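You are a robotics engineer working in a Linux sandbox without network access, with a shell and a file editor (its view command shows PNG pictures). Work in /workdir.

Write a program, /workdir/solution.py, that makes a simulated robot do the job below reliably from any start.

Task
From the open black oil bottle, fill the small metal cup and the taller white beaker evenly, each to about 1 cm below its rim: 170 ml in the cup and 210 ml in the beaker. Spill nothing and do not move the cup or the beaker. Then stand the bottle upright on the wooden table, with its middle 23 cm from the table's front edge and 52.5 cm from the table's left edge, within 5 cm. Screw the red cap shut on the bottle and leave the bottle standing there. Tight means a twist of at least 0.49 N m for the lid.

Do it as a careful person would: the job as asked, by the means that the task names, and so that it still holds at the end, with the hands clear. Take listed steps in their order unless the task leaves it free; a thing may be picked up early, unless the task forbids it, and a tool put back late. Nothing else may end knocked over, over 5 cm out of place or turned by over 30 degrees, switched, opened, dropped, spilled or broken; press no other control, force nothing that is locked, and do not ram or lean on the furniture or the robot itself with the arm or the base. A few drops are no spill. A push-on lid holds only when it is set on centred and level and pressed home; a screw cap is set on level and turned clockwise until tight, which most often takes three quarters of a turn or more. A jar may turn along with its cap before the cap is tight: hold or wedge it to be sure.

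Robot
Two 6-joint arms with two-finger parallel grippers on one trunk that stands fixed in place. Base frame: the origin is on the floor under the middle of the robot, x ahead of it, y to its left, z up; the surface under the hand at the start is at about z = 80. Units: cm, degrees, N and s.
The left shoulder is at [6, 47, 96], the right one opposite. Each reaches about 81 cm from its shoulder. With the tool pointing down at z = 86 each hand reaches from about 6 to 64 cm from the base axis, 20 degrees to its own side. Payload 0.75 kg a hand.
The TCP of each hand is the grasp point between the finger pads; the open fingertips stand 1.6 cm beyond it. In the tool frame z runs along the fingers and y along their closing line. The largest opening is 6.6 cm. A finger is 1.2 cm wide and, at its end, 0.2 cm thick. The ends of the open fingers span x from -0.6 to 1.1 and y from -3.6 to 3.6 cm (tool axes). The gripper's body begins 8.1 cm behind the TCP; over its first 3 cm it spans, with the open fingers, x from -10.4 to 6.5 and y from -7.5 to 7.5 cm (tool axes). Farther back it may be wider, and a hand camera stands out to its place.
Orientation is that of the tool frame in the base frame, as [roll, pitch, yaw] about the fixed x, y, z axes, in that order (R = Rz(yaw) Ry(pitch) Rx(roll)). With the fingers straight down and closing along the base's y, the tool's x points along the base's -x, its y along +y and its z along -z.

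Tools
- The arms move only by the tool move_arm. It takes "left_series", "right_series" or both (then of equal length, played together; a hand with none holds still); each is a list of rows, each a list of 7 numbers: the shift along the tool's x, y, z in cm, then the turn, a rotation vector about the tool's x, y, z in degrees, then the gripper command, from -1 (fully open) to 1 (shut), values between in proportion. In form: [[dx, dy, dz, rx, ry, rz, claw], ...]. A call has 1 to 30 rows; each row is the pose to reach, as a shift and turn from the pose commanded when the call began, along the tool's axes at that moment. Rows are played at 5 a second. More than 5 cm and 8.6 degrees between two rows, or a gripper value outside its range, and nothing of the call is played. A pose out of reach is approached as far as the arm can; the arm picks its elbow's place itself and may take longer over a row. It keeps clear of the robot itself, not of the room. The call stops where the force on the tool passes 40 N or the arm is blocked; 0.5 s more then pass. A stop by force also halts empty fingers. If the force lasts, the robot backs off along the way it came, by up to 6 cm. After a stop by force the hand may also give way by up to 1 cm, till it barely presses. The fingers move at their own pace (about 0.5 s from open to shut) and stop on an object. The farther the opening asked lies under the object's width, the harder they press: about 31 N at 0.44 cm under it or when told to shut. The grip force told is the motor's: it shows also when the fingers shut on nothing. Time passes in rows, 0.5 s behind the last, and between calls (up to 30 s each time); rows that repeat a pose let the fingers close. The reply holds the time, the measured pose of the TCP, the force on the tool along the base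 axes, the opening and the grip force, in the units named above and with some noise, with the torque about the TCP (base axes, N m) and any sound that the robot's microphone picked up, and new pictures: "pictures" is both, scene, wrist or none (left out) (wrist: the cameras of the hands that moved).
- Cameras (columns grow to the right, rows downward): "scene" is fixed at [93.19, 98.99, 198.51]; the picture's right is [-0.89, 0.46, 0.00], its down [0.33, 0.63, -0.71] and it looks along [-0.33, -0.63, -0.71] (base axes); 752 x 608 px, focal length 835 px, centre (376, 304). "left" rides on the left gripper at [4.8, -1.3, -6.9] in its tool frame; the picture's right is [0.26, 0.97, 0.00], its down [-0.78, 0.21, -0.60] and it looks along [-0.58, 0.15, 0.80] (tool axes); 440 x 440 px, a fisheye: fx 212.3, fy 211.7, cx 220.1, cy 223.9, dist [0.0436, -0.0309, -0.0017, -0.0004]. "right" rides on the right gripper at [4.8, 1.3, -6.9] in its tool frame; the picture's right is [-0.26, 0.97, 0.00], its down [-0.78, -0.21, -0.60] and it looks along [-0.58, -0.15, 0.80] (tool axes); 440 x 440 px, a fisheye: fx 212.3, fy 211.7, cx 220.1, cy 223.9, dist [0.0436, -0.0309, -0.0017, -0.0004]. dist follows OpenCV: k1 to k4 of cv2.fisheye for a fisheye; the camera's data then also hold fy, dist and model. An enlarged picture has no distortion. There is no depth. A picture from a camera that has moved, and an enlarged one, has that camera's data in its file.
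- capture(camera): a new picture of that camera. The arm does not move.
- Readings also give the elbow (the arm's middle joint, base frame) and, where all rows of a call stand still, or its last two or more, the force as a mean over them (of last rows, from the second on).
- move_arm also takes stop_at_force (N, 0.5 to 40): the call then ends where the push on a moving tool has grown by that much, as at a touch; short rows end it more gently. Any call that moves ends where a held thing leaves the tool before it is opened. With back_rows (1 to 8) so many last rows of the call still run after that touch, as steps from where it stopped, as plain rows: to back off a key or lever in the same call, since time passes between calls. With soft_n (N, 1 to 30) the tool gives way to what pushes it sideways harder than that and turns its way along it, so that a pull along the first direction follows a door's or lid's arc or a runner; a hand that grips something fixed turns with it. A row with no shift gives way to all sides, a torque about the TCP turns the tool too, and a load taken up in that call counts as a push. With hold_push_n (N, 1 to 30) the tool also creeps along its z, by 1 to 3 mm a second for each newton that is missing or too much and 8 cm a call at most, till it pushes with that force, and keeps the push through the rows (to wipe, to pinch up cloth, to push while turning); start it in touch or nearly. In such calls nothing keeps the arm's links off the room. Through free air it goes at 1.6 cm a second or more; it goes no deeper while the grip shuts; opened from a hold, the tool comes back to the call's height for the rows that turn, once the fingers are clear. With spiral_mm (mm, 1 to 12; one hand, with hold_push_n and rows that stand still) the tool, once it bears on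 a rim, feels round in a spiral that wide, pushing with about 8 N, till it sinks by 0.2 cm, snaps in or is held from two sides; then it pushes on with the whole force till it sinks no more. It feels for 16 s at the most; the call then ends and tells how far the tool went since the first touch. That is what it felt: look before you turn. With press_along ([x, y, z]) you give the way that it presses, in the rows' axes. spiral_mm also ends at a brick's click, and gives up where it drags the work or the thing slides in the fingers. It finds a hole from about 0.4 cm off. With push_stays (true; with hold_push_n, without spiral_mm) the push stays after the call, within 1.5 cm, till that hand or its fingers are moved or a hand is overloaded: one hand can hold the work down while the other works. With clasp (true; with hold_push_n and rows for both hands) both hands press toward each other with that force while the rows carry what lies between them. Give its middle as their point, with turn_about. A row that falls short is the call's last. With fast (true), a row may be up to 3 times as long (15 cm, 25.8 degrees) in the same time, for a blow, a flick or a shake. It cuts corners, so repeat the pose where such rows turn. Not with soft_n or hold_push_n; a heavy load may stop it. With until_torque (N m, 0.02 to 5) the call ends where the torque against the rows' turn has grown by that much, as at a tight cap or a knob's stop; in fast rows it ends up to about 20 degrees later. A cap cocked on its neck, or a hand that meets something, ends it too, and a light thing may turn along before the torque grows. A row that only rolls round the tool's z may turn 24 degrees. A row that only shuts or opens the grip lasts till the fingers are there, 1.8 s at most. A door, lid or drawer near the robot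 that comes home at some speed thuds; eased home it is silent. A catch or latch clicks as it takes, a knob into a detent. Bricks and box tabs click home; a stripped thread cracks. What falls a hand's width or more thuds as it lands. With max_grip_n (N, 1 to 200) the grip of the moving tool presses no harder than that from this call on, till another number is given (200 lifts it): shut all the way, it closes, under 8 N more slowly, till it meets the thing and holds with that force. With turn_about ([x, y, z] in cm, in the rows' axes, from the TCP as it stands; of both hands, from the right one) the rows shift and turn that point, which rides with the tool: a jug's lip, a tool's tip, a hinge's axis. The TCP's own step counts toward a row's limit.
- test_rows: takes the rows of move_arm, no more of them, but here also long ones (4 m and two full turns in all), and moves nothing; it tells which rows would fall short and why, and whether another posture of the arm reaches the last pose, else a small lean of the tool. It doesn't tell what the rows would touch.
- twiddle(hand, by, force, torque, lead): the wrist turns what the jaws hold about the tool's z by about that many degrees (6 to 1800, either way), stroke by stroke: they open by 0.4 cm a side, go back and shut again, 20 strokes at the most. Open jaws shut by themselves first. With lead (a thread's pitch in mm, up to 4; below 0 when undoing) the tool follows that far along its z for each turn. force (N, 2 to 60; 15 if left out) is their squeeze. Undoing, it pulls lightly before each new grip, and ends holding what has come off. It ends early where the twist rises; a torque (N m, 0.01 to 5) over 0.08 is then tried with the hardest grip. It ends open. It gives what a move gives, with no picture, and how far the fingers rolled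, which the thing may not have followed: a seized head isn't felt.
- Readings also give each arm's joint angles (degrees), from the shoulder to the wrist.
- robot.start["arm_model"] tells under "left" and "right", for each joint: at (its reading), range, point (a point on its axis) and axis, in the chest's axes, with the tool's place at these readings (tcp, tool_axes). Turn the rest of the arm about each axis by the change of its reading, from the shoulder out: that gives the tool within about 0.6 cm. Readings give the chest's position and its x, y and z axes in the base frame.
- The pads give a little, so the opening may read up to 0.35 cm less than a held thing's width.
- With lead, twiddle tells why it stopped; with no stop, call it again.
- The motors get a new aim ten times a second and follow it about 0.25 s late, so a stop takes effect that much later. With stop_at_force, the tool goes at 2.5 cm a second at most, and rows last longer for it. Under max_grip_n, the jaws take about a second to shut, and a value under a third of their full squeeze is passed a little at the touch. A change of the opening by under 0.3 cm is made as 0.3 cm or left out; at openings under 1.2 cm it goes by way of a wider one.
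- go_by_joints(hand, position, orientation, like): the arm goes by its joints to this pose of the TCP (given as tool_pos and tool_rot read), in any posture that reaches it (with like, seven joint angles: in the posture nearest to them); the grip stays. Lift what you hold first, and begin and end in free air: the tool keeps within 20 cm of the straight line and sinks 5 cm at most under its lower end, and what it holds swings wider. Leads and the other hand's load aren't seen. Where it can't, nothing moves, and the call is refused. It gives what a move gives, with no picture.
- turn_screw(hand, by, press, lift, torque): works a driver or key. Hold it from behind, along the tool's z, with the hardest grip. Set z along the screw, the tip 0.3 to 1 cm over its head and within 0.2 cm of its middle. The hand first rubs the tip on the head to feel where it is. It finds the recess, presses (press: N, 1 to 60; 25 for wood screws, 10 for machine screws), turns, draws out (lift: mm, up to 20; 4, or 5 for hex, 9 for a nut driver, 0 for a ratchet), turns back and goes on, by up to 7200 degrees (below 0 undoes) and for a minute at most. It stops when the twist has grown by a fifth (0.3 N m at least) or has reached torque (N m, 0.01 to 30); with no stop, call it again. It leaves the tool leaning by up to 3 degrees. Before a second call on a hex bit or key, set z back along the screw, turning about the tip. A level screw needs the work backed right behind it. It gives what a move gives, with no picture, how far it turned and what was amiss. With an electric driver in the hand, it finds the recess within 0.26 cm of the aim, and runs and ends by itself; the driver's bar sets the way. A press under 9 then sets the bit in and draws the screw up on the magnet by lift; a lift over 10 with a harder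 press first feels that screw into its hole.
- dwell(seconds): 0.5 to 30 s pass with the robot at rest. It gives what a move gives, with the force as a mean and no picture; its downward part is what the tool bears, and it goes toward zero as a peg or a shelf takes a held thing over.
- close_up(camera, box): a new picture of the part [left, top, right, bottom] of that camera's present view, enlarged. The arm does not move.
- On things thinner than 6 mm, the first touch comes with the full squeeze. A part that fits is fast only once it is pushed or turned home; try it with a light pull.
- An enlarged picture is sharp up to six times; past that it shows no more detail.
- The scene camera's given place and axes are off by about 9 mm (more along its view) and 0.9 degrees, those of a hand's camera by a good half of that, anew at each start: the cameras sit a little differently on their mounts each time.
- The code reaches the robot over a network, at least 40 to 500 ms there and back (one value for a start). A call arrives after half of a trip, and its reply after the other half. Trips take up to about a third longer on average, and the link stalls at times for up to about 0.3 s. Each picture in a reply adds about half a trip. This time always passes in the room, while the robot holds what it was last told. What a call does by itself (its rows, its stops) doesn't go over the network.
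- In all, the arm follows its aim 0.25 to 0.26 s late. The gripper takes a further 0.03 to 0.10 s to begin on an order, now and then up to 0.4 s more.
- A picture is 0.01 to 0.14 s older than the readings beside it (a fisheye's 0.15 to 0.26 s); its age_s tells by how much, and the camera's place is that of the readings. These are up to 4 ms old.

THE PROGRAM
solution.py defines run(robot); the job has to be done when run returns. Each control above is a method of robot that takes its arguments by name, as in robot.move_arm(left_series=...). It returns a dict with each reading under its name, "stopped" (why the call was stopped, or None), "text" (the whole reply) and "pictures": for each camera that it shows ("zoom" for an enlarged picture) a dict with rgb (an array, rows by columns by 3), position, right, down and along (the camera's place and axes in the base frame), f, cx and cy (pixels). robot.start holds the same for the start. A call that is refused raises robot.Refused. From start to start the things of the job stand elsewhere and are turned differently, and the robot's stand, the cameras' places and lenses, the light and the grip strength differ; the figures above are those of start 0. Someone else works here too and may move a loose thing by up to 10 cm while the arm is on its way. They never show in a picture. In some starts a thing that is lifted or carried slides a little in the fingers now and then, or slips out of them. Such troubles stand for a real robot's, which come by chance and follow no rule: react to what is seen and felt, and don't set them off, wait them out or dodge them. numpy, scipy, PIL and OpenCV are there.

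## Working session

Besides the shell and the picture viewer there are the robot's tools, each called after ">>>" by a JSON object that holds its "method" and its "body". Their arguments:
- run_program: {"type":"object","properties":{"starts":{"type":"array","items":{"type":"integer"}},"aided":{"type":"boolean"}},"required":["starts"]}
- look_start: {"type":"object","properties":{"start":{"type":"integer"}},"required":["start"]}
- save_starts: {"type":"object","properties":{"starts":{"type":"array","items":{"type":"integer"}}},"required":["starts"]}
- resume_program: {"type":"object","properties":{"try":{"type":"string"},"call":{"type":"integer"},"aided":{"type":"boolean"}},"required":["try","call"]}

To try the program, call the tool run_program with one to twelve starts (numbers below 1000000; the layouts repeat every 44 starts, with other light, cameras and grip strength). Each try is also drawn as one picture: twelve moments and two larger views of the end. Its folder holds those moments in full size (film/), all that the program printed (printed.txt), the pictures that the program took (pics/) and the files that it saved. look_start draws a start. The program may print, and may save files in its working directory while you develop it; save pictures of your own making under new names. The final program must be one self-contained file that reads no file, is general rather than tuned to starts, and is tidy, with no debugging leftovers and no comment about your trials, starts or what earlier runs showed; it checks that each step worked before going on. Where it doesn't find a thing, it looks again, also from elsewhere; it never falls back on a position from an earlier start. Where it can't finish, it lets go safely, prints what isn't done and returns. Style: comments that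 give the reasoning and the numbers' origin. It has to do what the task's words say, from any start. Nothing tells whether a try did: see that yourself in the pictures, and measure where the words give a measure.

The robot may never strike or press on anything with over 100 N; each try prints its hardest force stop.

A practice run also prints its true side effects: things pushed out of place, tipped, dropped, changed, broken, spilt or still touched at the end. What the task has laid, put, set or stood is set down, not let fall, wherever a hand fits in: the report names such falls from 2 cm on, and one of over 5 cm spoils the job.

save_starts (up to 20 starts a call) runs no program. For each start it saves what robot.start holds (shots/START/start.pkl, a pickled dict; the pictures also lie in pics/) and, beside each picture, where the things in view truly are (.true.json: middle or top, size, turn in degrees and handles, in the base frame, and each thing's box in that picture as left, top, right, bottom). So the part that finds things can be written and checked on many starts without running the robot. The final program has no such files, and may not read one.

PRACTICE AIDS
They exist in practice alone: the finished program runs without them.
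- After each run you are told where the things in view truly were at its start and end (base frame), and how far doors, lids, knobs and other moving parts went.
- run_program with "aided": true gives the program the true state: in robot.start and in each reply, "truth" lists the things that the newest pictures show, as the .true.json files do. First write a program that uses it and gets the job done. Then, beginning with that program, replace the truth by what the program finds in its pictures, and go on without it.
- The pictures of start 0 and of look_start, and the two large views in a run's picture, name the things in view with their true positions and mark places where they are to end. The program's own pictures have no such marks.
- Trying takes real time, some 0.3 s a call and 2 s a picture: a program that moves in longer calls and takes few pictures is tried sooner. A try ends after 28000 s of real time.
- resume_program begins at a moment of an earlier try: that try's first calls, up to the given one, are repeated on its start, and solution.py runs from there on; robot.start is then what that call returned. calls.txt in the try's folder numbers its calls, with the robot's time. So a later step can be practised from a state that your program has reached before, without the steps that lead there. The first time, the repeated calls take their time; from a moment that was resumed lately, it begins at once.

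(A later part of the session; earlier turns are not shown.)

```bash
cd /workdir && cat src/g_hand.py src/h_find.py
```

```text
# ---------------------------------------------------------------------------------------------
# Moving the hands
# ---------------------------------------------------------------------------------------------

class Hand:
    """One arm. Its readings lie some degrees from the truth, nearly all of it a fixed offset in
    each joint. Those are fitted to what its camera sees, and joints and pose have them added."""

    def __init__(self, rig, side):
        self.rig, self.side = rig, side
        self.nominal = self.kin = Kinematics(rig.robot.start, side)
        self.errors = np.zeros(9)       # six joint offsets and the base's shift in the scene's frame
        self.fixes = []                 # (joint readings, camera pose as seen, its weight)
        self.claw = OPEN
        self.commanded = self.read_pose     # move_arm's rows count from this
        self.in_step = False            # whether that is known exactly
        self.edges = np.zeros((2, 6))   # learnt corrections to each friction band's two edges
        self.load = 0.0                 # kg in the fingers
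        self.touching = False           # whether the hand or its load rests against something
        self.held = None                # the thing in the fingers
        self.width = 0.0                # the opening on it
        self.grasp = self.taken = np.eye(4)     # its pose in the tool's frame, now and as it was taken
        self.slide = np.zeros(6)        # the fitted step between these two
        self.mount = inverse(self.read_pose) @ View(rig.robot.start["pictures"][side], side).given

    def reading(self, name):
        return self.rig.last[f"{self.side}_{name}"]

    @property
    def read_pose(self):
        R = Rotation.from_euler("xyz", self.reading("tool_rot"), degrees=True).as_matrix()
        return pose(R, self.reading("tool_pos"))

    @property
    def read_joints(self):
        """The joint readings are rounded to 0.1 degree; the tool's pose gives them finer."""
        q = np.array(self.reading("joint angles"))[JOINTS]
        finer = self.nominal.follow(q, [self.read_pose])
        return finer[0] if finer and np.abs(finer[0] - q).max() < 0.3 else q

    @property
    def joints(self):
        return self.read_joints + self.errors[:6]

    @property
    def pose(self):
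        return self.kin.chain(self.joints)[2]

    @property
    def opening(self):
        return self.reading("opening")

    def add_fix(self, camera, covariance):
        """Takes in that the camera is now seen at this pose (covariance: shift in cm and turn in
        degrees, base axes). Fixed offsets leave about 0.15 cm and 0.25 degrees unexplained."""
        covariance = covariance + np.diag([0.15] * 3 + [0.25] * 3) ** 2
        self.fixes.append((self.read_joints, camera, np.linalg.cholesky(np.linalg.inv(covariance)).T))

        def misses(errors):
            kin, out = self.nominal.moved(errors[:6], errors[6:]), [errors / ERROR_SPREAD]
            for age, (q, seen, weight) in enumerate(reversed(self.fixes[-8:])):
                T = kin.chain(q + errors[:6])[2] @ self.mount
                miss = np.concatenate([T[:3, 3] - seen[:3, 3], vec_of(T[:3, :3] @ seen[:3, :3].T)])
                out.append(weight @ miss * (1.0 if age else 2.0))   # the newest is the nearest
            return np.concatenate(out)

        self.errors = least_squares(misses, self.errors, loss="soft_l1", f_scale=2.0).x
        self.kin = self.nominal.moved(self.errors[:6], self.errors[6:])

    def play(self, poses, claw=None, **options):
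        """Commands the poses (as readings), one a row. Returns why the robot stopped, or None."""
        if claw is not None:
            self.claw = claw
        # A row may be 5 cm and 8.6 degrees long at most.
        poses = [T for A, B in zip([self.commanded] + poses, poses) for T in line(A, B, 4.8, 8.3)]
        for i in range(0, len(poses), 30):
            part = poses[i:i + 30]
            steps = [inverse(self.commanded) @ T for T in part]
            rows = [[*map(float, D[:3, 3]), *map(float, vec_of(D[:3, :3])), float(self.claw)]
                    for D in steps]
            stopped = self.rig.call("move_arm", **{f"{self.side}_series": rows}, **options)["stopped"]
            trace(self, part)  #DBG
            if stopped:
                # The robot now commands the pose it had reached, and the joints have sunk from there.
                q = self.joints
                sunk = np.clip(-self.kin.sag(q, self.load) / self.band(q), -1.0, 1.0)
                self.commanded, self.in_step = self.order(q, sunk), False
                self.synchronise()
                return stopped
            self.commanded = part[-1]
        return None

    def band(self, q):
        """Half the width of the joints' friction bands, which grow with what the joints bear."""
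        band = FRICTION * (1.0 + self.load)
        band[1] = FRICTION[1] + 0.5 * self.kin.burden(q, self.load)
        return band

    def order(self, q, slack=0.0):
        """The command that brings the arm to q; slack is the way each joint is going, from -1 to 1."""
        lead = slack * self.band(q) + (self.edges[0] * (1 - slack) + self.edges[1] * (1 + slack)) / 2
        return self.nominal.chain(q - self.errors[:6] + self.kin.sag(q, self.load) + lead)[2]

    def learn(self, q, slack):
        """Corrects, by how far each joint ended from q, the edge of its band at which it was driven."""
        miss, band = q - self.joints, self.band(q)
        for edge, way in ((0, -1.0), (1, 1.0)):
            driven = way * slack > 0.9
            own = self.edges[edge] = np.clip(self.edges[edge] + 0.8 * miss * driven, -0.8, 0.8)
            # A band's width is known to a half, so the other edge is dragged along.
            self.edges[1 - edge] = np.clip(self.edges[1 - edge], own - band, own + band)

    def drive(self, path, speed=14.0, spin=28.0, **options):
        """Moves through closely spaced postures, with a soft start and end (at most speed cm/s and
        spin degrees/s). Each joint's command leads by its friction band in the way it goes, and in
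        the end returns to the band's middle, where the joint doesn't creep."""
        knots = np.array([self.joints] + list(path))
        poses = [self.kin.chain(q)[2] for q in knots]
        steps, turns = np.array(list(map(gap, poses[:-1], poses[1:]))), np.diff(knots, axis=0)
        overload = [self.kin.burden(q, self.load) - EASY_BURDEN for q in knots[1:]]
        lifting = np.interp(overload, [-0.05, 0.03, 0.11], [42.0, 8.0, 2.0])     # degrees/s
        cost = np.max([steps[:, 0] / speed, steps[:, 1] / spin, np.abs(turns).max(1) / (1.5 * spin),
                       -turns[:, 1] / lifting], axis=0)
        ends = np.concatenate([[0.0], np.cumsum(cost + 1e-6)])
        n = max(1, math.ceil(ends[-1] * 5 * math.pi / 2))
        times = ends[-1] * (1 - np.cos(math.pi * np.arange(n + 1) / n)) / 2
        joints = np.stack([np.interp(times, ends, column) for column in knots.T], 1)
        slack, commands = np.zeros(6), []
        for before, q in zip(joints, joints[1:]):
            slack = np.clip(slack + (q - before) / 0.04, -1.0, 1.0)
            commands.append(self.order(q, slack))
        stopped = self.play(commands + [commands[-1]] * 2 + [self.order(joints[-1])], **options)
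        DBG['miss'] = (joints[-1] - self.joints).round(2), slack.round(), self.edges.round(1).tolist()  #DBG
        print('     miss', *DBG['miss'], round(overload[-1] + EASY_BURDEN, 2), file=MOVES, flush=True)  #DBG
        pressing = self.touching and self.claw == SHUT
        if not stopped and not pressing and "out of reach" not in self.rig.last["text"]:
            self.learn(joints[-1], slack)
        return stopped

    def move(self, T, **options):
        """Moves straight to a pose."""
        path = self.kin.follow(self.joints, line(self.pose, T, 1.0, 2.0))
        if path is None:
            raise Setback(f"the {self.side} arm has no straight way to where it should go")
        return self.drive(path, **options)

    def settle(self, T, within=0.15, tries=3, **options):
        """Corrects until the hand is at T."""
        for _ in range(tries):
            d, a = gap(self.pose, T)
            if d < within and a < 5 * within:
                break
            stopped = self.move(T, speed=4.0, spin=12.0, **options)
            if stopped:
                return stopped
        return None

    def lower(self, T, most, lag):
        """Goes straight down from T, by most cm at most, until the hand is left lag cm behind (the
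        soft joints then press with about 6 N a cm). Returns how far it sank."""
        self.touching = True
        for depth in np.arange(0.4, most + lag + 0.4, 0.4):
            for _ in range(3):      # a stop by force may be the joints' friction alone
                if not self.move(shifted(T, -depth * UP), speed=2.0):
                    break
            if depth - (T[2, 3] - self.pose[2, 3]) > lag:
                break
        return T[2, 3] - self.pose[2, 3]

    def jump(self, q):
        """Goes by the joints to the posture q. Returns why the robot stopped, or None."""
        T = self.order(q)
        like = np.zeros(7)
        like[JOINTS] = q - self.errors[:6]
        angles = Rotation.from_matrix(T[:3, :3]).as_euler("xyz", degrees=True)
        reply = self.rig.call("go_by_joints", hand=self.side, position=T[:3, 3].tolist(),
                              orientation=angles.tolist(), like=like.tolist())
        self.in_step = not reply["stopped"]
        self.commanded = T if self.in_step else self.read_pose
        return reply["stopped"]

    def go(self, path, **options):
        """Drives through postures. Rows name poses only, which don't tell the two rolls of a straight
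        wrist apart, so within 12 degrees of straight the arm goes by its joints."""
        for straight, part in itertools.groupby(path, lambda q: abs(q[4]) < 12.0):
            part, stopped = list(part), None
            with contextlib.suppress(self.rig.robot.Refused):
                while straight and part and not stopped:
                    stopped, part = self.jump(part[:6][-1]), part[6:]
            if stopped := stopped or part and self.drive(part, **options):
                return stopped
        return None

    def synchronise(self, lifts=(0.0,)):
        """Rows count from the pose last commanded, which at the start and after a stop no reading
        tells. A move by the joints, here to where the arm already is, names its pose outright."""
        for lift in lifts:
            if not self.in_step:
                with contextlib.suppress(self.rig.robot.Refused):
                    self.jump(self.joints - [0.5 * lift, lift, 0, 0, 0, 0])

    def grip(self, claw, rows=1, **options):
        return self.play([self.commanded] * rows, claw=claw, **options)

    def hold(self, thing, grasp):
        self.held, self.grasp, self.width = thing, grasp, self.opening
        self.taken, self.slide = grasp, np.zeros(6)
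        self.load, self.edges = thing.weight, np.zeros((2, 6))

    def let_go(self):
        """Opens the fingers, with the command set to where the unloaded arm stays put."""
        thing, self.held = self.held, None
        self.load, self.edges = 0.0, np.zeros((2, 6))
        self.play([self.order(self.joints)], claw=self.claw)
        self.grip(OPEN, 2)
        return thing

    def balls(self):
        balls = body_balls(self.kin, self.joints, self.opening)
        if self.held:
            return np.concatenate([balls, placed(self.pose @ self.grasp, self.held.balls)])
        return balls


class Rig:
    """The robot with its newest readings."""

    def __init__(self, robot):
        self.robot = robot
        self.last = dict(robot.start)
        self.left, self.right = Hand(self, "left"), Hand(self, "right")
        self.hands = (self.right, self.left)

    def call(self, name, **arguments):
        reply = getattr(self.robot, name)(**arguments)
        self.last.update(reply)
        return reply

    def other(self, hand):
        return self.left if hand is self.right else self.right

    def look(self, camera):
        return View(self.call("capture", camera=camera)["pictures"][camera], camera)

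    def zoom(self, view, points, margin=0.2, most=6.0):
        """An enlarged picture of the part of a camera's view that holds the points."""
        uv = view.project(points)
        size = np.array(view.rgb.shape[1::-1], float)
        middle = (uv.min(0) + uv.max(0)) / 2
        share = np.clip(((uv.max(0) - uv.min(0)) * (1 + 2 * margin) / size).max(), 1 / most, 0.9)
        half = size * share / 2
        middle = np.clip(middle, half, size - half)
        box = [float(v) for v in (*(middle - half), *(middle + half))]
        near = View(self.call("close_up", camera=view.camera, box=box)["pictures"]["zoom"], view.camera)
        near.T = view.T @ inverse(view.given) @ near.given
        return near


# ---------------------------------------------------------------------------------------------
# Finding the table and the things on it
# ---------------------------------------------------------------------------------------------

def hide_balls(view, balls, grow=0.0):
    """Marks what balls (base frame) cover in a picture."""
    ring = circle(0.0, 1.0, 16)
    for ball in balls:
        to = ball[:3] - view.T[:3, 3]
        if to @ view.T[:3, 2] > ball[3] + grow:
            side = unit(np.cross(to, [0.01, 0.02, 1.0]))
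            rim = ball[:3] + (ball[3] + grow) * ring @ np.array([side, np.cross(unit(to), side), to])
            cv2.fillConvexPoly(view.hidden, np.clip(view.project(rim), -3000, 3000).astype(np.int32), 1)
    view.maps.clear()


def grid(xs, ys, z):
    return np.stack(np.meshgrid(xs, ys, [z], indexing="ij"), -1)[:, :, 0]


def ramp(x, zero, one):
    return np.clip((x - zero) / (one - zero), 0.0, 1.0)


def rough_table(view):
    """The table's pose, by laying its rectangle over the orange of the picture seen from above."""
    xs, ys = np.arange(0.0, 120.0), np.arange(-110.0, 110.0)
    uv = view.project(grid(xs, ys, TABLE_Z))
    r, _, b = np.moveaxis(sample(cv2.GaussianBlur(view.pixels, (0, 0), 1.5), uv), 2, 0)
    # Wood has less than 0.55 as much blue as red; floor, robot and wall have 0.7 or more.
    wood = ((2 * ramp(b / (r + 1), 0.72, 0.58) * ramp(r, 40, 70) - 1) * view.usable(uv)).astype(np.float32)
    border = 5
    mask = np.pad(np.ones((int(TABLE_DEPTH), int(TABLE_WIDTH)), np.float32), border, constant_values=-1)
    score = cv2.matchTemplate(wood, mask, cv2.TM_CCORR)
    i, j = np.unravel_index(score.argmax(), score.shape)
    if score[i, j] < 0.2 * TABLE_DEPTH * TABLE_WIDTH:
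        return None
    return pose(None, [xs[i] + (mask.shape[0] - 1) / 2, ys[j] + (mask.shape[1] - 1) / 2, TABLE_Z])


def wood_colour(view, table):
    uv = view.project(apply(table, grid(np.linspace(-27, 27, 28), np.linspace(-50, 50, 50), 0.0)))
    colours = sample(view.pixels, uv)[view.usable(uv)]
    return np.median(colours, 0) if len(colours) else np.median(view.pixels, (0, 1))


# How much a colour, as a share of the wood's in each channel, looks like each thing. Anything
# grey has well over the wood's share of blue; the cap has about half its share of green.
def looks_black(c):
    return ramp(c[..., 2] / c[..., 0], 1.1, 1.35) * (0.4 + 0.6 * ramp(c[..., 0], 0.55, 0.35))


def looks_grey(c):
    return ramp(c[..., 2] / c[..., 0], 1.03, 1.25) * ramp(c[..., 0], 0.15, 0.35)


def looks_red(c):
    return ramp(c[..., 1] / c[..., 0], 0.9, 0.7)


class Thing:
    """A thing of the job. T is its pose as last seen (origin under its middle), or None."""

    def __init__(self, name, shape, looks, boxes=None, balls=None, weight=0.0):
        self.name, self.shape, self.looks = name, shape, looks
        self.round = boxes is None
        self.boxes = boxes              # as an obstacle: (half length, half width, height) each
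        self.balls, self.weight = balls, weight     # as a load
        self.T = None

    @property
    def place(self):
        return self.T[:3, 3]

    @property
    def top(self):
        return apply(self.T, [0.0, 0.0, self.shape.height])

    def standing(self, T, shift, turn=0.0):
        """A node for it standing on the table near T."""
        return Node(T, (shift, shift, 0, 0, 0, 0 if self.round else turn))

    def distance(self, points, T):
        p = (points - T[:3, 3]) @ T[:3, :3]
        if self.round:
            out = np.hypot(p[:, 0], p[:, 1]) - self.shape.high[0]
            return np.hypot(np.maximum(out, 0), np.maximum(p[:, 2] - self.shape.height, 0))
        return np.linalg.norm(np.maximum(np.abs(p)[:, None] - self.boxes, 0), axis=2).min(1)

    def corners(self, T=None):
        """Few points whose hull is nearly the thing."""
        rings = [r[::len(r) // 8] for r in self.shape.rings]
        return apply(self.T if T is None else T, np.concatenate(rings if self.round else rings[2::3]))


class Vessel(Thing):
    """inside is the height of its floor, and its inner radius at the floor and at the rim."""

    def __init__(self, name, shape, asked, inside):
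        super().__init__(name, shape, looks_grey)
        self.floor, self.narrow, self.wide = inside
        # The job names a rounded volume and a level; by these measures they differ by 8 ml at most.
        self.wanted = (asked + self.volume(shape.height - 1.0)) / 2
        self.filled = 0.0               # ml
        self.dry = {}                   # its inner colour while empty, by camera

    def radius(self, z):
        return self.narrow + (self.wide - self.narrow) * (z - self.floor) / (self.shape.height - self.floor)

    def volume(self, z):
        r = self.radius(z)
        return math.pi * (z - self.floor) * (self.narrow ** 2 + self.narrow * r + r * r) / 3


def candidates(view, thing, table, near=None, reach=0.0):
    """Poses on the table where outline and colour speak for the thing, best first, with scores."""
    colours = (cv2.GaussianBlur(view.pixels, (0, 0), 1.0) + 3) / (wood_colour(view, table) + 3)
    likeness = np.where(view.hidden, 0.3, thing.looks(colours)).astype(np.float32)
    shape, found, step = thing.shape, [], 0.6
    tile = grid(np.arange(-7.2, 7.3, step), np.arange(-7.2, 7.3, step), 0.0).reshape(-1, 1, 3)
    for middle in apply(table, grid(np.arange(-22.5, 23, 15), np.arange(-45, 46, 15), 0.0)).reshape(-1, 3):
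        if near is not None and np.abs(middle - near)[:2].max() > reach + 7.5:
            continue
        ppcm = view.f[0] / np.linalg.norm(middle - view.T[:3, 3])
        inside = shape.middle + np.outer(np.linspace(-0.4, 0.45, 8), UP * shape.height)
        colour = sample(likeness, view.project(middle + tile + inside)).mean(1)
        spots = middle + tile[colour > 0.25]
        for yaw in [0.0] if thing.round else np.arange(0.0, 180.0, 10.0):
            if not len(spots):
                break
            T = pose(rot_z(yaw), middle)
            points, outward = shape.outline(apply(inverse(T), view.T[:3, 3]), 48)
            normal = unit(view.project(apply(T, points + 0.01 * outward)) - view.project(apply(T, points)))
            uv = view.project(spots + points @ T[:3, :3].T)
            score = edge_score(view, shape.channels, uv, normal, 1, max(2, round(step * ppcm)))
            score += 0.4 * colour[colour > 0.25]
            found += [(score[k], pose(T[:3, :3], spots[k, 0])) for k in np.argsort(-score)[:40:4]]
    best = []
    for score, T in sorted(found, key=lambda f: -f[0]):
        if near is None or np.linalg.norm(T[:2, 3] - near[:2]) <= reach:
            if all(gap(T, other)[0] > 4.0 for _, other in best):
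                best.append((score, T))
        if len(best) == 3:
            break
    return best
```

```bash
cd /workdir && cat src/i_scene.py src/j_plan.py
```

```text
class Scene:
    """What is known of the table and its things. Its frame is the base frame as the scene camera
    sees it, which is a centimetre or two off; the arms are calibrated to that same frame."""

    def __init__(self, rig):
        self.rig = rig
        self.camera = self.table = None
        self.bottle = Thing("bottle", BOTTLE, looks_black, BOTTLE_BOXES, BOTTLE_BALLS, FULL_WEIGHT)
        self.cup = Vessel("cup", CUP, 170.0, (0.15, 2.67, 3.15))
        self.beaker = Vessel("beaker", BEAKER, 210.0, (0.3, 2.85, 3.19))
        self.cap = Thing("cap", CAP, looks_red, balls=CAP_BALLS)
        self.things = [self.bottle, self.cup, self.beaker, self.cap]
        # Up to this tilt nothing runs out. The oil comes at about 86 degrees, so there is room for
        # a bottle that is 200 ml fuller.
        self.dry_tilt = 80.0
        self.cap_tried = False          # whether the cap may be on the bottle

    @property
    def neck(self):
        """The point on the table under the neck of the standing bottle, or None if it doesn't stand."""
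        hand = self.rig.right
        if hand.held and hand.touching:     # the right hand steadies it
            return np.append(apply(hand.pose @ hand.grasp, NECK_TOP * UP)[:2], TABLE_Z)
        return self.bottle.place if self.bottle in self.standing() else None

    @property
    def capped(self):
        return self.cap in self.standing() and self.cap.place[2] > TABLE_Z + 10.0

    @property
    def goal(self):
        """23 cm from the table's front edge and 52.5 cm from its left one."""
        return self.table[:3, 3] + [23.0 - TABLE_DEPTH / 2, TABLE_WIDTH / 2 - 52.5, 0.0]

    def standing(self):
        """The things whose place is known and that no hand holds."""
        return [t for t in self.things if t.T is not None and all(h.held is not t for h in self.rig.hands)]

    def hide_arms(self, view, but=None, loads=True):
        for hand in self.rig.hands:
            if hand.held and loads:
                hide_shape(view, hand.held.shape, hand.pose @ hand.grasp, 3)
            balls = body_balls(hand.kin, hand.joints, hand.opening)
            if hand.side == view.camera:
                hide_fingers(view, hand.pose, hand.opening)
                balls = balls[:7]
            if but is not None:         # only what is nearer than this point can hide it
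                eye = view.T[:3, 3]
                balls = balls[np.linalg.norm(balls[:, :3] - eye, axis=1) < np.linalg.norm(but - eye) + 4]
            hide_balls(view, balls, 0.3 if hand.fixes else 2.0)

    def hide_things(self, view, behind, T):
        """Hides the things that stand between the camera and the thing behind, at pose T."""
        eye = view.T[:3, 3]
        for thing in self.standing():
            nearer = np.linalg.norm((thing.place - eye)[:2]) < np.linalg.norm((T[:3, 3] - eye)[:2])
            if thing is not behind and nearer and gap(thing.T, T)[0] > 3.5:
                hide_shape(view, thing.shape, thing.T)

    def view(self, hand=None):
        """A new picture from the scene camera or a hand's, with the arms marked as hidden."""
        view = self.rig.look(hand.side if hand else "scene")
        if hand:
            view.T = hand.pose @ hand.mount
        elif self.camera is not None:
            view.T = self.camera
        self.hide_arms(view)
        return view

    def find_table(self):
        """Fits the table and the scene camera's pose to the table's edges."""
        view = self.view()
        rough = rough_table(view)
        if rough is None:
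            return False
        # The camera is off by 0.9 cm, more along its view, and 0.9 degrees; the table stands square.
        camera = Node(view.given, (0.55, 0.55, 1.4, 0.55, 0.55, 0.55), axes=view.given[:3, :3])
        table = Node(rough, (2, 2, 0, 0, 0, 0.3))
        sight = Sight(view, camera, TABLE, table, 0.1, 300)
        search([sight], [camera, table])
        refine([sight], [camera, table])
        if sight.match < 0.7 or sight.shown < 0.4:
            return False
        self.camera, self.table = camera.T, table.T
        return True

    def fit(self, view, thing, T, shift=0.6, turn=6.0):
        """Fits a standing thing near T to a picture. Returns its pose and the sight."""
        node = thing.standing(T, shift, turn)
        sight = Sight(view, Node(view.T), thing.shape, node, 0.05 if thing.round else 0.12)
        ppcm = view.f[0] / np.linalg.norm(T[:3, 3] - view.T[:3, 3])
        search([sight], [node], max(1, round(ppcm / 8)), (5, 5, 3, 3, 2), 500)
        refine([sight], [node])
        return node.T, sight

    def close_view(self, view, thing, T, margin=0.25):
        near = self.rig.zoom(view, thing.corners(T), margin)
        self.hide_arms(near, apply(T, thing.shape.middle))
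        self.hide_things(near, thing, T)
        return near

    def is_there(self, view, thing):
        """Whether a picture shows the thing where it was last seen; None if too little is in view."""
        view = view.copy()
        self.hide_things(view, thing, thing.T)
        node = thing.standing(thing.T, 0.15, 1.0)
        sight = Sight(view, Node(view.T), thing.shape, node, 0.05 if thing.round else 0.12)
        refine([sight], [node], (1.5, 1.0, 1.0))
        if sight.shown < 0.4:
            return None
        return sight.match > 0.55 and gap(node.T, thing.T)[0] < 0.5

    def find(self, view, thing):
        """Seeks a thing anywhere on the table and confirms it in an enlarged picture."""
        free = view.copy()
        for other in self.standing():
            if other is not thing:
                hide_shape(free, other.shape, other.T, 1)
        places = candidates(free, thing, self.table)
        if thing is self.cap and self.neck is not None and self.cap_tried:
            places.insert(0, (1.0, pose(None, self.neck + SEATED * UP)))
        for score, T in places:
            if score < 0.6 or any(o is not thing and gap(o.T, T)[0] < 4.0 for o in self.standing()):
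                continue
            near = self.close_view(view, thing, T)
            T, sight = self.fit(near, thing, T)
            if sight.match < 0.6 or sight.shown < 0.5:
                continue
            if thing in (self.cup, self.beaker):    # they look alike but for 1.5 cm of height
                twin = self.cup if thing is self.beaker else self.beaker
                if self.fit(near, twin, T, 1.2)[1].match > sight.match:
                    continue
            thing.T = T
            return True
        return False

    def update(self, view=None):
        """Checks that the standing things are where they were, and seeks those that aren't.
        Returns the things that are no longer where they were."""
        view = view or self.view()
        doubted = {t: t.T for t in self.standing() if self.is_there(view, t) is False}
        for thing in doubted:
            thing.T = None
        for thing in self.things:
            if thing.T is None:
                self.find(view, thing)
        return [t for t, T in doubted.items() if t.T is None or gap(t.T, T)[0] > 0.5
                or abs(wrap(azimuth(t.T[:3, 0]) - azimuth(T[:3, 0]), 180)) > 4.0]

    def track(self, hand, view, steady=0.0):
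        """Corrects a hand's grasp by a picture of what it holds. The thing can slide along the pads
        and swing about the closing line; across the pads only the arm's own small error remains."""
        tool, thing = hand.pose, hand.held
        across = 0.05 if hand.side == view.camera else 0.25
        node = Node(tool @ hand.taken, (0.7, across, 0.7, 0, 5.0, 0), apply(inverse(hand.taken), PADS), tool[:3, :3])
        node.x = hand.slide.copy()
        shape, slack = (HELD_CAP, 0.03) if thing is self.cap else (BOTTLE, 0.1)
        sight = Sight(view, Node(view.T), shape, node, slack)
        refine([sight], [node])
        if sight.match < 0.6:
            ppcm = view.f[0] / np.linalg.norm(tool[:3, 3] - view.T[:3, 3])
            search([sight], [node], max(1, round(ppcm / 8)), (9, 9, 5, 5, 3, 3, 2), 800)
            refine([sight], [node])
        DBG['track'] = f'{sight.match:.2f} {sight.shown:.2f} {(node.x * node.spread)[[0, 1, 2, 4]].round(1)}'  #DBG
        if sight.match < 0.45 or sight.shown < 0.15:
            return False
        # Within the scatter of single fits, the estimate is only nudged.
        moved = np.linalg.norm(apply(node.T, thing.shape.height * UP)
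                               - apply(tool @ hand.grasp, thing.shape.height * UP))
        node.x = hand.slide + (node.x - hand.slide) * (0.25 if moved < steady else 1.0)
        hand.slide, hand.grasp = node.x, inverse(tool) @ node.T
        return True

    def fit_mount(self, hand):
        """Finds how the hand's camera truly sits (off by some 0.5 cm) from the fingers' edges."""
        view = self.rig.look(hand.side)
        camera = Node(hand.mount, (0.45, 0.35, 0.45, 0.3, 0.3, 0.3))
        sight = Sight(view, camera, finger_edges(hand.opening), Node(np.eye(4)), 0.02)
        search([sight], [camera], 1, (17, 17, 9, 9, 5, 5, 3, 3, 2, 2))
        refine([sight], [camera])
        if sight.match > 0.6:
            hand.mount = camera.T
        return sight.match > 0.6

    def fix(self, hand):
        """Calibrates an arm by what its camera sees of the table and the things."""
        view = self.view(hand)
        shift, turn = (0.7, 1.2) if hand.fixes else (1.5, 3.0)
        camera = Node(view.T, (shift,) * 3 + (turn,) * 3)
        table = Node(self.table, (0.4, 0.4, 0, 0, 0, 0.2))
        sights = [Sight(view, camera, TABLE, table, 0.1, 200)]
        for thing in self.standing():
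            own = view.copy()
            self.hide_things(own, thing, thing.T)
            sights.append(Sight(own, camera, thing.shape, thing.standing(thing.T, 0.15, 1.5),
                                0.05 if thing.round else 0.12, 40 if thing is self.cap else 100))
        nodes = [camera] + [s.thing for s in sights]
        search(sights, nodes, 1, (17, 17, 9, 9, 5, 5, 3, 3, 2, 2)[2 if hand.fixes else 0:])
        covariance = refine(sights, nodes)[:6, :6] * np.outer(camera.spread, camera.spread)
        seen = [s for s in sights if s.shown > 0.25]
        if len(seen) < 2 or np.mean([s.match for s in seen]) < 0.6:
            return False
        hand.add_fix(camera.T, covariance)
        return True


# ---------------------------------------------------------------------------------------------
# Ways through the room
# ---------------------------------------------------------------------------------------------

PLATFORM_X, PLATFORM_Z = 18.5, 83.8     # front edge and top of the robot's own platform
JOINT_WEIGHTS = np.array([1.6, 1.6, 1.2, 0.6, 0.8, 0.4])    # roughly how far each joint throws the hand


def effort(a, b):
    return float(np.linalg.norm((b - a) * JOINT_WEIGHTS))


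def between(a, b, step=4.0):
    """Postures from just after a up to b, on a straight line of the joints."""
    n = max(1, math.ceil(np.abs((b - a) * JOINT_WEIGHTS).max() / step))
    return [a + (b - a) * (i + 1) / n for i in range(n)]


class Space:
    """The room as one arm meets it. load is a thing in the fingers with its pose in the tool's frame.
    places puts things elsewhere (None: out of the way), and other replaces the other arm's balls."""

    def __init__(self, scene, hand, opening=FULL_OPENING, load=None, places=None, other=None):
        self.kin, self.opening, self.load = hand.kin, opening, load
        self.weight = load[0].weight if load else 0.0
        self.places = {t: t.T for t in scene.standing()} | (places or {})
        self.places = {t: T for t, T in self.places.items() if T is not None}
        self.other = scene.rig.other(hand).balls() if other is None else other
        # A thing that hasn't been found might stand anywhere.
        self.floor = TABLE_Z + max([0.0] + [t.shape.height for t in scene.things[:3] if t.T is None])
        self.back = scene.table[0, 3] + TABLE_DEPTH / 2 + 8.0       # a wall stands behind the table

    def balls(self, q):
        balls = body_balls(self.kin, q, self.opening)[2:]
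        if self.load:
            thing, grasp = self.load
            return np.concatenate([balls, placed(self.kin.chain(q)[2] @ grasp, thing.balls)])
        return balls

    def gaps(self, balls):
        """The distance of each ball from everything in the way."""
        p = balls[:, :3]
        foot = np.hypot(*(p[:, :2] - self.kin.shoulder[:2]).T)
        base = np.hypot(np.maximum(foot - 9.0, 0), np.maximum(p[:, 2] - 100.0, 0))
        over = p[:, 2] - self.floor
        base[:3] = over[:3] = np.inf    # the upper arm stays by its base
        d = [over, self.back - p[:, 0], p[:, 0] + 12.0, base,
             np.hypot(np.maximum(p[:, 0] - PLATFORM_X, 0), np.maximum(p[:, 2] - PLATFORM_Z, 0))]
        d += [thing.distance(p, T) for thing, T in self.places.items()]
        if len(self.other):
            d.append((cdist(p, self.other[:, :3]) - self.other[:, 3]).min(1) - 1.0)
        return np.min(d, axis=0) - balls[:, 3]

    def way_up(self, q):
        """Postures that raise the arm from the shoulder until it is over any thing not yet found."""
        way = [q]
        while self.floor > TABLE_Z and way[-1][1] > self.kin.low[1] + 5.0:
            balls = self.balls(way[-1])[3:]
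            if (balls[:, 2] - balls[:, 3]).min() > self.floor + 1.0:
                break
            way.append(way[-1] - [0, 2.0, 0, 0, 0, 0])
        return way[1:]

    def nearest_thing(self, q):
        balls = self.balls(q)
        return min([99.0] + [(t.distance(balls[:, :3], T) - balls[:, 3]).min() for t, T in self.places.items()])

    def room(self, q):
        balls = self.balls(q)
        own = (cdist(balls[12:, :3], balls[:4, :3]) - balls[12:, 3:] - balls[:4, 3]).min()
        return min(self.gaps(balls).min(), own)

    def overload(self, q):
        return self.kin.burden(q, self.weight) - EASY_BURDEN

    def strain(self, path):
        """What a path's grade loses by coming near the limit of the shoulder's strength."""
        return 3.0 * max(0.0, max(map(self.overload, path)) + 0.05)

    def paths(self, poses, need, margin=3.0):
        """Each way for the arm to follow the poses with need cm of room and margin degrees from its
        limits, with a grade up to 1 for how much it has of both and how little it is strained."""
        for q in self.kin.solve(poses[0]):
            path = self.kin.follow(q, poses)
            if path and (spare := min(map(self.kin.margin, path))) > margin:
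                if (room := min(map(self.room, path))) > need:
                    yield path, min(1.0, spare / 20.0, room / 3.5) - self.strain(path)

    def allows(self, q, need):
        if min((q - self.kin.low).min(), (self.kin.high - q).min()) < 1.0:
            return False
        if self.load and self.load[0].shape is BOTTLE:  # open: it stays within 25 degrees of upright
            if (self.kin.chain(q)[2] @ self.load[1])[2, 2] < 0.9:
                return False
        return self.room(q) >= need

    def stopovers(self, a, b, count):
        """Postures to go by: the tool between both ends, but higher and scattered."""
        rng, A, B = np.random.default_rng(0), self.kin.chain(a)[2], self.kin.chain(b)[2]
        for i in range(count):
            t = rng.choice([0.0, 1.0, rng.uniform()])
            T = shifted(blend(A, B, t), [*rng.normal(0, 2 + 12 * i / count, 2), rng.uniform(0, 25)])
            T = turned(T, [0, 0, rng.normal(0, 40 * i / count)], T[:3, 3])
            yield from self.kin.solve(T)
            if not self.load:
                yield a + t * (b - a) + rng.normal([0, -25, 0, 0, 0, 0], [10, 15, 20, 20, 20, 20])

    def route(self, a, b, need=3.0, count=60):
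        """Postures from a to b that keep need cm from everything (less near an end that has less),
        or None. Shortest way over scattered stopovers; a leg is checked only when it is wanted."""
        ends = [(self.kin.chain(q)[2][:3, 3], self.room(q)) for q in (a, b)]
        heaviest = max(0.0, self.overload(a), self.overload(b)) + 0.02

        def free(q):
            tool = self.kin.chain(q)[2][:3, 3]
            rooms = [room - 0.2 + 0.15 * np.linalg.norm(tool - p) for p, room in ends]
            return self.overload(q) < heaviest and self.allows(q, min([need] + rooms))

        if all(map(free, between(a, b))):
            return between(a, b)
        nodes = np.array([a, b] + [q for q in self.stopovers(a, b, count) if free(q)])
        cost = cdist(*[nodes * JOINT_WEIGHTS] * 2) + 5.0
        cost[0, 1] = cost[1, 0] = np.inf
        checked = set()
        for _ in range(3 * count):
            length, before = dijkstra(cost, indices=1, return_predecessors=True)
            if not np.isfinite(length[0]):
                break
            way = [0]
            while way[-1] != 1:
                way.append(before[way[-1]])
            for i, j in zip(way, way[1:]):
                if (i, j) not in checked and not all(map(free, between(nodes[i], nodes[j]))):
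                    cost[i, j] = cost[j, i] = np.inf
                    break
                checked.add((i, j))
            else:
                return [q for i, j in zip(way, way[1:]) for q in between(nodes[i], nodes[j])]
        return None


def in_sight(eye, points, balls):
    """The share of the points that no ball hides from the eye."""
    to, at = points - eye, balls[:, :3] - eye
    along = np.clip(to @ at.T / (to * to).sum(1)[:, None], 0.0, 1.0)
    miss = np.linalg.norm(along[..., None] * to[:, None] - at, axis=2)
    return float((miss > balls[:, 3]).all(1).mean())
```

```bash
cd /workdir && cat src/k_choose.py
```

```text
# ---------------------------------------------------------------------------------------------
# Choosing grasps and postures. The right arm pours and holds the bottle, since the cup and the
# beaker stand on its side; the left one brings the cap.
# ---------------------------------------------------------------------------------------------

PADS = np.array([0.3, 0.0, 1.0])    # where the fingers bear on a thing, in the tool's frame
BODY_WIDTH, NECK_WIDTH, CAP_WIDTH = 5.75, 3.3, 3.85     # as the opening reads on them
# Holds across the bottle's flat sides, as (pitch, height): over its middle, so that its weight
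# doesn't twist it in the fingers, and high enough for the hand to clear the table while pouring.
BODY_HOLDS = [(10.0, 11.0), (0.0, 12.5), (20.0, 12.5)]
# Leaning, the hand reaches farther than straight down; under 38 degrees its camera meets the table.
CAP_PITCHES = (55.0, 45.0, 65.0, 38.0)
CAP_HOLD = 1.3      # the pads' height on the cap, which leaves the fingertips 0.5 cm over the table
# With the elbow's reading under this, the joints' friction passes for a force of 40 N and stops the arm.
BENT_ELBOW = 41.0
NOBODY = np.zeros((0, 4))


class Grasp:
    """A way to take a thing: tool is the hand's pose in the thing's frame, and the hand comes in
    along the thing-frame vector entry."""

    def __init__(self, az, pitch, height, width, entry=None):
        R = tool_axes(az, pitch)
        self.hold, self.width = (pitch, height), width
        self.tool = pose(R, height * UP - R @ PADS)
        self.entry = 7.0 * R[:, 2] - UP if entry is None else entry

    def poses(self, T, lift=4.0):
        """From the lifted pose down to the grasp and out again."""
        at = T @ self.tool
        return [shifted(at, lift * UP), at] + line(at, shifted(at, -T[:3, :3] @ self.entry), 4.0)

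    def clears(self, thing):
        balls = placed(self.tool, GRIPPER_BALLS)
        return (thing.distance(balls[:, :3], np.eye(4)) - balls[:, 3]).min() > 0.0


def body_grasps(holds):
    return [Grasp(az, pitch, height, BODY_WIDTH, 10.5 * heading(az) - UP)
            for pitch, height in holds for az in (0.0, 180.0)]


def neck_grasps():
    return [Grasp(az, pitch, 20.7, NECK_WIDTH) for pitch in (50.0, 30.0) for az in range(0, 360, 20)]


def cap_grasps(pitch):
    return [Grasp(az, pitch, CAP_HOLD, CAP_WIDTH) for az in range(0, 360, 15)]


def reachable(scene, hand, thing, T, grasps, other=None):
    """(grade, grasp, postures along its poses) for the grasps that fit a thing at T, best first."""
    space = Space(scene, hand, places={thing: None}, other=other)
    space.weight, found = thing.weight, []
    if thing is scene.cap:      # the fingertips and the camera must come close to the table
        space.floor = TABLE_Z - 3.0
    for grasp in grasps:
        if grasp.clears(thing):
            found += [(grade - effort(hand.joints, path[-1]) / 1000, grasp, path)
                      for path, grade in space.paths(grasp.poses(T), 1.2)]
    return sorted(found, key=lambda f: -f[0])


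class Pour:
    """The bottle tilted over a flat side, its lip above a vessel and its stream toward azimuth way.
    side says which flat side goes down."""

    TILTS = np.arange(0.0, 116.0, 5.0)
    SHORT = 0.7     # the stream lands 0.3 to 1.3 cm ahead of the lip at the flow used here

    def __init__(self, vessel, way, side):
        self.top, self.way, self.side = vessel.top, way, side
        self.heights = self.path = self.strain = None

    def bottle(self, tilt, height):
        R = rot_z(self.way) @ rot_y(tilt) @ rot_z(-90.0 * self.side)
        lip = self.top + height * UP - self.SHORT * heading(self.way)
        return pose(R, lip - R @ [0.0, 1.55 * self.side, NECK_TOP])

    def poses(self, space):
        """The hand's poses at TILTS, with the lip as low as leaves room around hand and bottle."""
        thing, grasp = space.load
        balls = np.concatenate([placed(inverse(grasp), hand_balls(BODY_WIDTH)), thing.balls])
        height, heights = 2.5, []
        for tilt in self.TILTS[::-1]:
            need = np.interp(tilt, [45.0, 80.0], [4.0, 1.7])    # more while the move is fast
            for _ in range(25):
                lack = need - space.gaps(placed(self.bottle(tilt, height), balls)).min()
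                if lack < 0.05:
                    break
                height += max(lack, 0.2)
            heights.append(height)
        # Upward steps are spread over the tilts before them, which keeps the path smooth.
        heights = np.array(heights[::-1])
        self.heights = np.maximum(heights, ndimage.uniform_filter1d(heights, 3, mode="nearest"))
        return [self.bottle(t, h) @ inverse(grasp) for t, h in zip(self.TILTS, self.heights)]

    def posture(self, tilt):
        return np.array([np.interp(tilt, self.TILTS, column) for column in np.array(self.path).T])

    def seen_from(self, eye, space):
        """How much shows of the far wall where the level will stand, and of the bottle's shoulders."""
        top = self.top
        if eye[2] - top[2] < 0.55 * np.linalg.norm((eye - top)[:2]):     # too flat to look in
            return 0.0
        far = azimuth(top - eye)
        wall = np.array([top + 3.0 * heading(far + a) - UP for a in range(-70, 71, 10)])
        shares = []
        for tilt in (80.0, 100.0):
            q = self.posture(tilt)
            arm = body_balls(space.kin, q, BODY_WIDTH)
            B = space.kin.chain(q)[2] @ space.load[1]
            neck = apply(B, [[x, 0.0, z] for x, z in ((-5, 15), (-3, 18), (0, 19), (0, 21), (3, 18), (5, 15))])
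            shares += [in_sight(eye, wall, np.concatenate([arm, placed(B, BOTTLE_BALLS)]) + [0, 0, 0, 0.4]),
                       in_sight(eye, neck, arm)]
        return min(shares)


def pours(scene, vessel, grasp, poured=0.0):
    """(grade, pour, share the scene camera sees) for the ways to pour into a vessel, best first;
    poured is how much will have left the bottle by then."""
    hand, found = scene.rig.right, []
    space = Space(scene, hand, BODY_WIDTH, (scene.bottle, grasp), {scene.bottle: None}, NOBODY)
    space.weight -= OIL_DENSITY * poured
    for way in np.arange(0.0, 360.0, 7.5):
        for side in (1, -1):
            trial = Pour(vessel, way, side)
            if not hand.kin.solve(trial.bottle(90.0, 3.0) @ inverse(grasp)):
                continue
            poses = trial.poses(space)
            drop = np.interp(85.0, Pour.TILTS, trial.heights)
            for path, _ in space.paths(poses, 1.2) if drop < 6.0 else []:
                pour = copy.copy(trial)
                pour.path, pour.strain = path, space.strain(path)
                seen = pour.seen_from(scene.camera[:3, 3], space)
                spare = min(map(hand.kin.margin, path))
                grade = min(1.0, spare / 15.0) + min(seen, 0.7) - 0.15 * drop - 2.0 * pour.strain
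                found.append((grade - effort(hand.joints, path[0]) / 1000, pour, seen))
    return sorted(found, key=lambda f: -f[0])


def cap_hold(place, az, pitch):
    """The hand's pose with the pads on a cap that sits on the bottle standing at place."""
    return shifted(Grasp(az, pitch, SEATED + CAP_HOLD, CAP_WIDTH).tool, place)


def best_stroke(scene, place, pitch, holder):
    """The widest clockwise stroke of the left hand round a bottle standing at place, as its
    postures 7.5 degrees apart; holder is the right arm's balls."""
    hand = scene.rig.left
    space = Space(scene, hand, FULL_OPENING, places={scene.bottle: None, scene.cap: None}, other=holder)
    middle, best = azimuth(place - hand.kin.shoulder), []
    for branch in (0, 1):
        run = []
        for az in middle + np.arange(75.0, -76.0, -7.5):
            T = cap_hold(place, az, pitch)
            # It must also reach 4 cm higher, where it comes from and goes to.
            q, above = hand.kin.solve(T), hand.kin.solve(shifted(T, 4.0 * UP))
            if q and above and hand.kin.margin(q[branch]) > 4.0 and space.room(q[branch]) > 1.0:
                joined = run and np.abs(q[branch] - run[-1]).max() < 25.0
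                run = (run if joined else []) + [q[branch]]
            else:
                run = []
            best = max(best, run, key=len)
    while len(best) > 6 and min(best[0][2], best[-1][2]) < BENT_ELBOW:
        best = best[1:] if best[0][2] < best[-1][2] else best[:-1]
    spare = max(0, len(best) - 12) // 2     # 90 degrees are enough; keep the middle
    return best[spare:spare + 13]


class Stand:
    """A way to stand the bottle: its pose, the right arm's postures down to it, and the pitch with
    which the left hand then brings the cap. It keeps one pitch from the table to the neck, so
    that the cap arrives level."""

    def __init__(self, T, path, pitch):
        self.T, self.path, self.pitch = T, path, pitch


def set_downs(scene, grasp, place):
    """(grade, the bottle's pose, postures down to it) for standing the held bottle at a place."""
    hand, found = scene.rig.right, []
    space = Space(scene, hand, places={scene.bottle: None, scene.cap: None}, other=NOBODY)
    back = unit(inverse(grasp)[:3, 2] * [1, 1, 0])
    for yaw in np.arange(0.0, 360.0, 7.5):
        B = pose(rot_z(yaw), place)
        at, balls = B @ inverse(grasp), placed(B, BOTTLE_BALLS)
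        if all((t.distance(balls[:, :3], T) - balls[:, 3]).min() > 1.5 for t, T in space.places.items()):
            out = shifted(at, UP - 9.0 * B[:3, :3] @ back)
            poses = [shifted(at, 11.0 * UP), shifted(at, 4.0 * UP), at, blend(at, out, 0.5), out]
            found += [(grade - effort(hand.joints, path[0]) / 1000, B, path[:3])
                      for path, grade in space.paths(poses, 1.2, 1.0)]
    return sorted(found, key=lambda f: -f[0])


def stands(scene, grasp, pitches):
    """(grade up to 1, stand) for standing the bottle so that the right hand can keep hold while the
    left screws the cap on; best first. The places lie within 3.3 cm of the goal, of the 5 allowed,
    and the nearest good one ends the search."""
    kin, found = scene.rig.right.kin, []
    inward = azimuth(kin.shoulder - scene.goal)
    for off in (0.0, 1.2, 2.3, 3.3):
        cost = 0.02 * off ** 2
        for place in [scene.goal + off * heading(inward + a) for a in range(0, 360, 45 if off else 360)]:
            usable = [pitch for pitch in pitches if len(best_stroke(scene, place, pitch, NOBODY)) > 4]
            for grade, B, path in set_downs(scene, grasp, place) if usable else []:
                if found and min(grade + 0.5, 1.0) - cost < max(f[0] for f in found) - 0.1:
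                    break
                holder = body_balls(kin, path[-1], BODY_WIDTH)
                for pitch in usable:
                    span = 7.5 * (len(best_stroke(scene, place, pitch, holder)) - 1)
                    if span >= 30.0:
                        ease = min(grade + 0.5, span / 60.0, 1.0) - cost
                        found.append((ease, Stand(B, path, pitch)))
                        if ease > 0.95 - cost:
                            return sorted(found, key=lambda f: -f[0])
        if found and max(f[0] for f in found) > 0.85 - cost:
            break
    return sorted(found, key=lambda f: -f[0])


def pouring_order(scene):
    """The cup first, unless it stands so far out that the full bottle would strain the shoulder."""
    options = pours(scene, scene.cup, inverse(body_grasps(BODY_HOLDS)[0].tool))
    easy = options and options[0][1].strain < 0.1
    return [scene.cup, scene.beaker] if easy else [scene.beaker, scene.cup]


def hold_grade(scene, hold, vessels):
    """How well the right hand can pour into the vessels and stand the bottle with this hold."""
    grasp = inverse(body_grasps([hold])[0].tool)
    plans = [pours(scene, vessel, grasp, sum(v.wanted - v.filled for v in vessels[:i]))
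             for i, vessel in enumerate(vessels)] + [stands(scene, grasp, CAP_PITCHES)]
    return min(min(options[0][0], 1.0) if options else -9.0 for options in plans)


def handovers(scene, holds):
    """(grade, hand, grasp, postures, new pose) for setting the bottle where the right hand can take
    it by the body; best first. It is carried just above the table, so the way must be free."""
    rig, bottle = scene.rig, scene.bottle
    grasps = [(hand, *way) for hand in rig.hands if not hand.held for way in
              reachable(scene, hand, bottle, bottle.T, body_grasps(BODY_HOLDS[:1]) + neck_grasps(), NOBODY)]
    others, targets = [t for t in scene.standing() if t is not bottle], []
    yaw = azimuth(bottle.T[:3, 0])
    for place in bottle.place + grid(np.arange(-25.0, 26.0, 5.0), np.arange(-20.0, 21.0, 5.0), 0.0).reshape(-1, 3):
        if (np.abs(place - scene.table[:3, 3])[:2] < [TABLE_DEPTH / 2 - 9, TABLE_WIDTH / 2 - 9]).all():
            for skew in (-60, -30, 0, 30, 60):
                turn = wrap(azimuth(place - rig.right.kin.shoulder) + skew - yaw, 180.0)
                cost = np.linalg.norm(place - bottle.place) / 40 + abs(turn) / 200
                targets.append((cost, pose(rot_z(yaw + turn), place)))
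    found = []
    for cost, B in sorted(targets, key=lambda t: t[0]):
        if found and 2.0 - cost < found[0][0]:
            break
        way = [bottle.T] + line(bottle.T, B, 3.0, 10.0)
        rooms = [min([9.0] + [(t.distance(apply(T, BOTTLE_BALLS[:, :3]), t.T) - BOTTLE_BALLS[:, 3]).min()
                              for t in others]) for T in way]
        if rooms[-1] < 2.5 or min(rooms) < min(2.0, rooms[0] - 0.3):
            continue
        takes = reachable(scene, rig.right, bottle, B, body_grasps(holds), NOBODY)
        for hand, grade, grasp, path in grasps if takes else []:
            poses = [shifted(T, 1.5 * UP) @ grasp.tool for T in way] + grasp.poses(B)[1:]
            carry = hand.kin.follow(path[1], poses)
            if carry is None or (spare := min(map(hand.kin.margin, carry))) < 3.0:
                continue
            # A bottle that slides a little is still held by its body, but not by its neck.
            grade = min(grade + 0.3, spare / 12.0, 0.8) + 0.2 * (grasp.width == BODY_WIDTH)
            grade += min(takes[0][0] + 0.2, 1.0) - cost
            # The bottle's filling is known to some 70 g only, which is 0.07 of burden.
            grade -= 4.0 * max(0.0, rig.right.kin.burden(takes[0][2][0], bottle.weight) + 0.07 - EASY_BURDEN)
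            space = Space(scene, hand, places={bottle: None}, other=NOBODY)
            space.weight = bottle.weight
            if space.strain(carry) > max(0.15, space.strain(carry[:1]) + 0.03):
                continue
            if (not found or grade > found[0][0] - 0.1) and min(map(space.room, carry)) > 1.5:
                found = sorted(found + [(grade, hand, grasp, path, B)], key=lambda f: -f[0])
    return found
```

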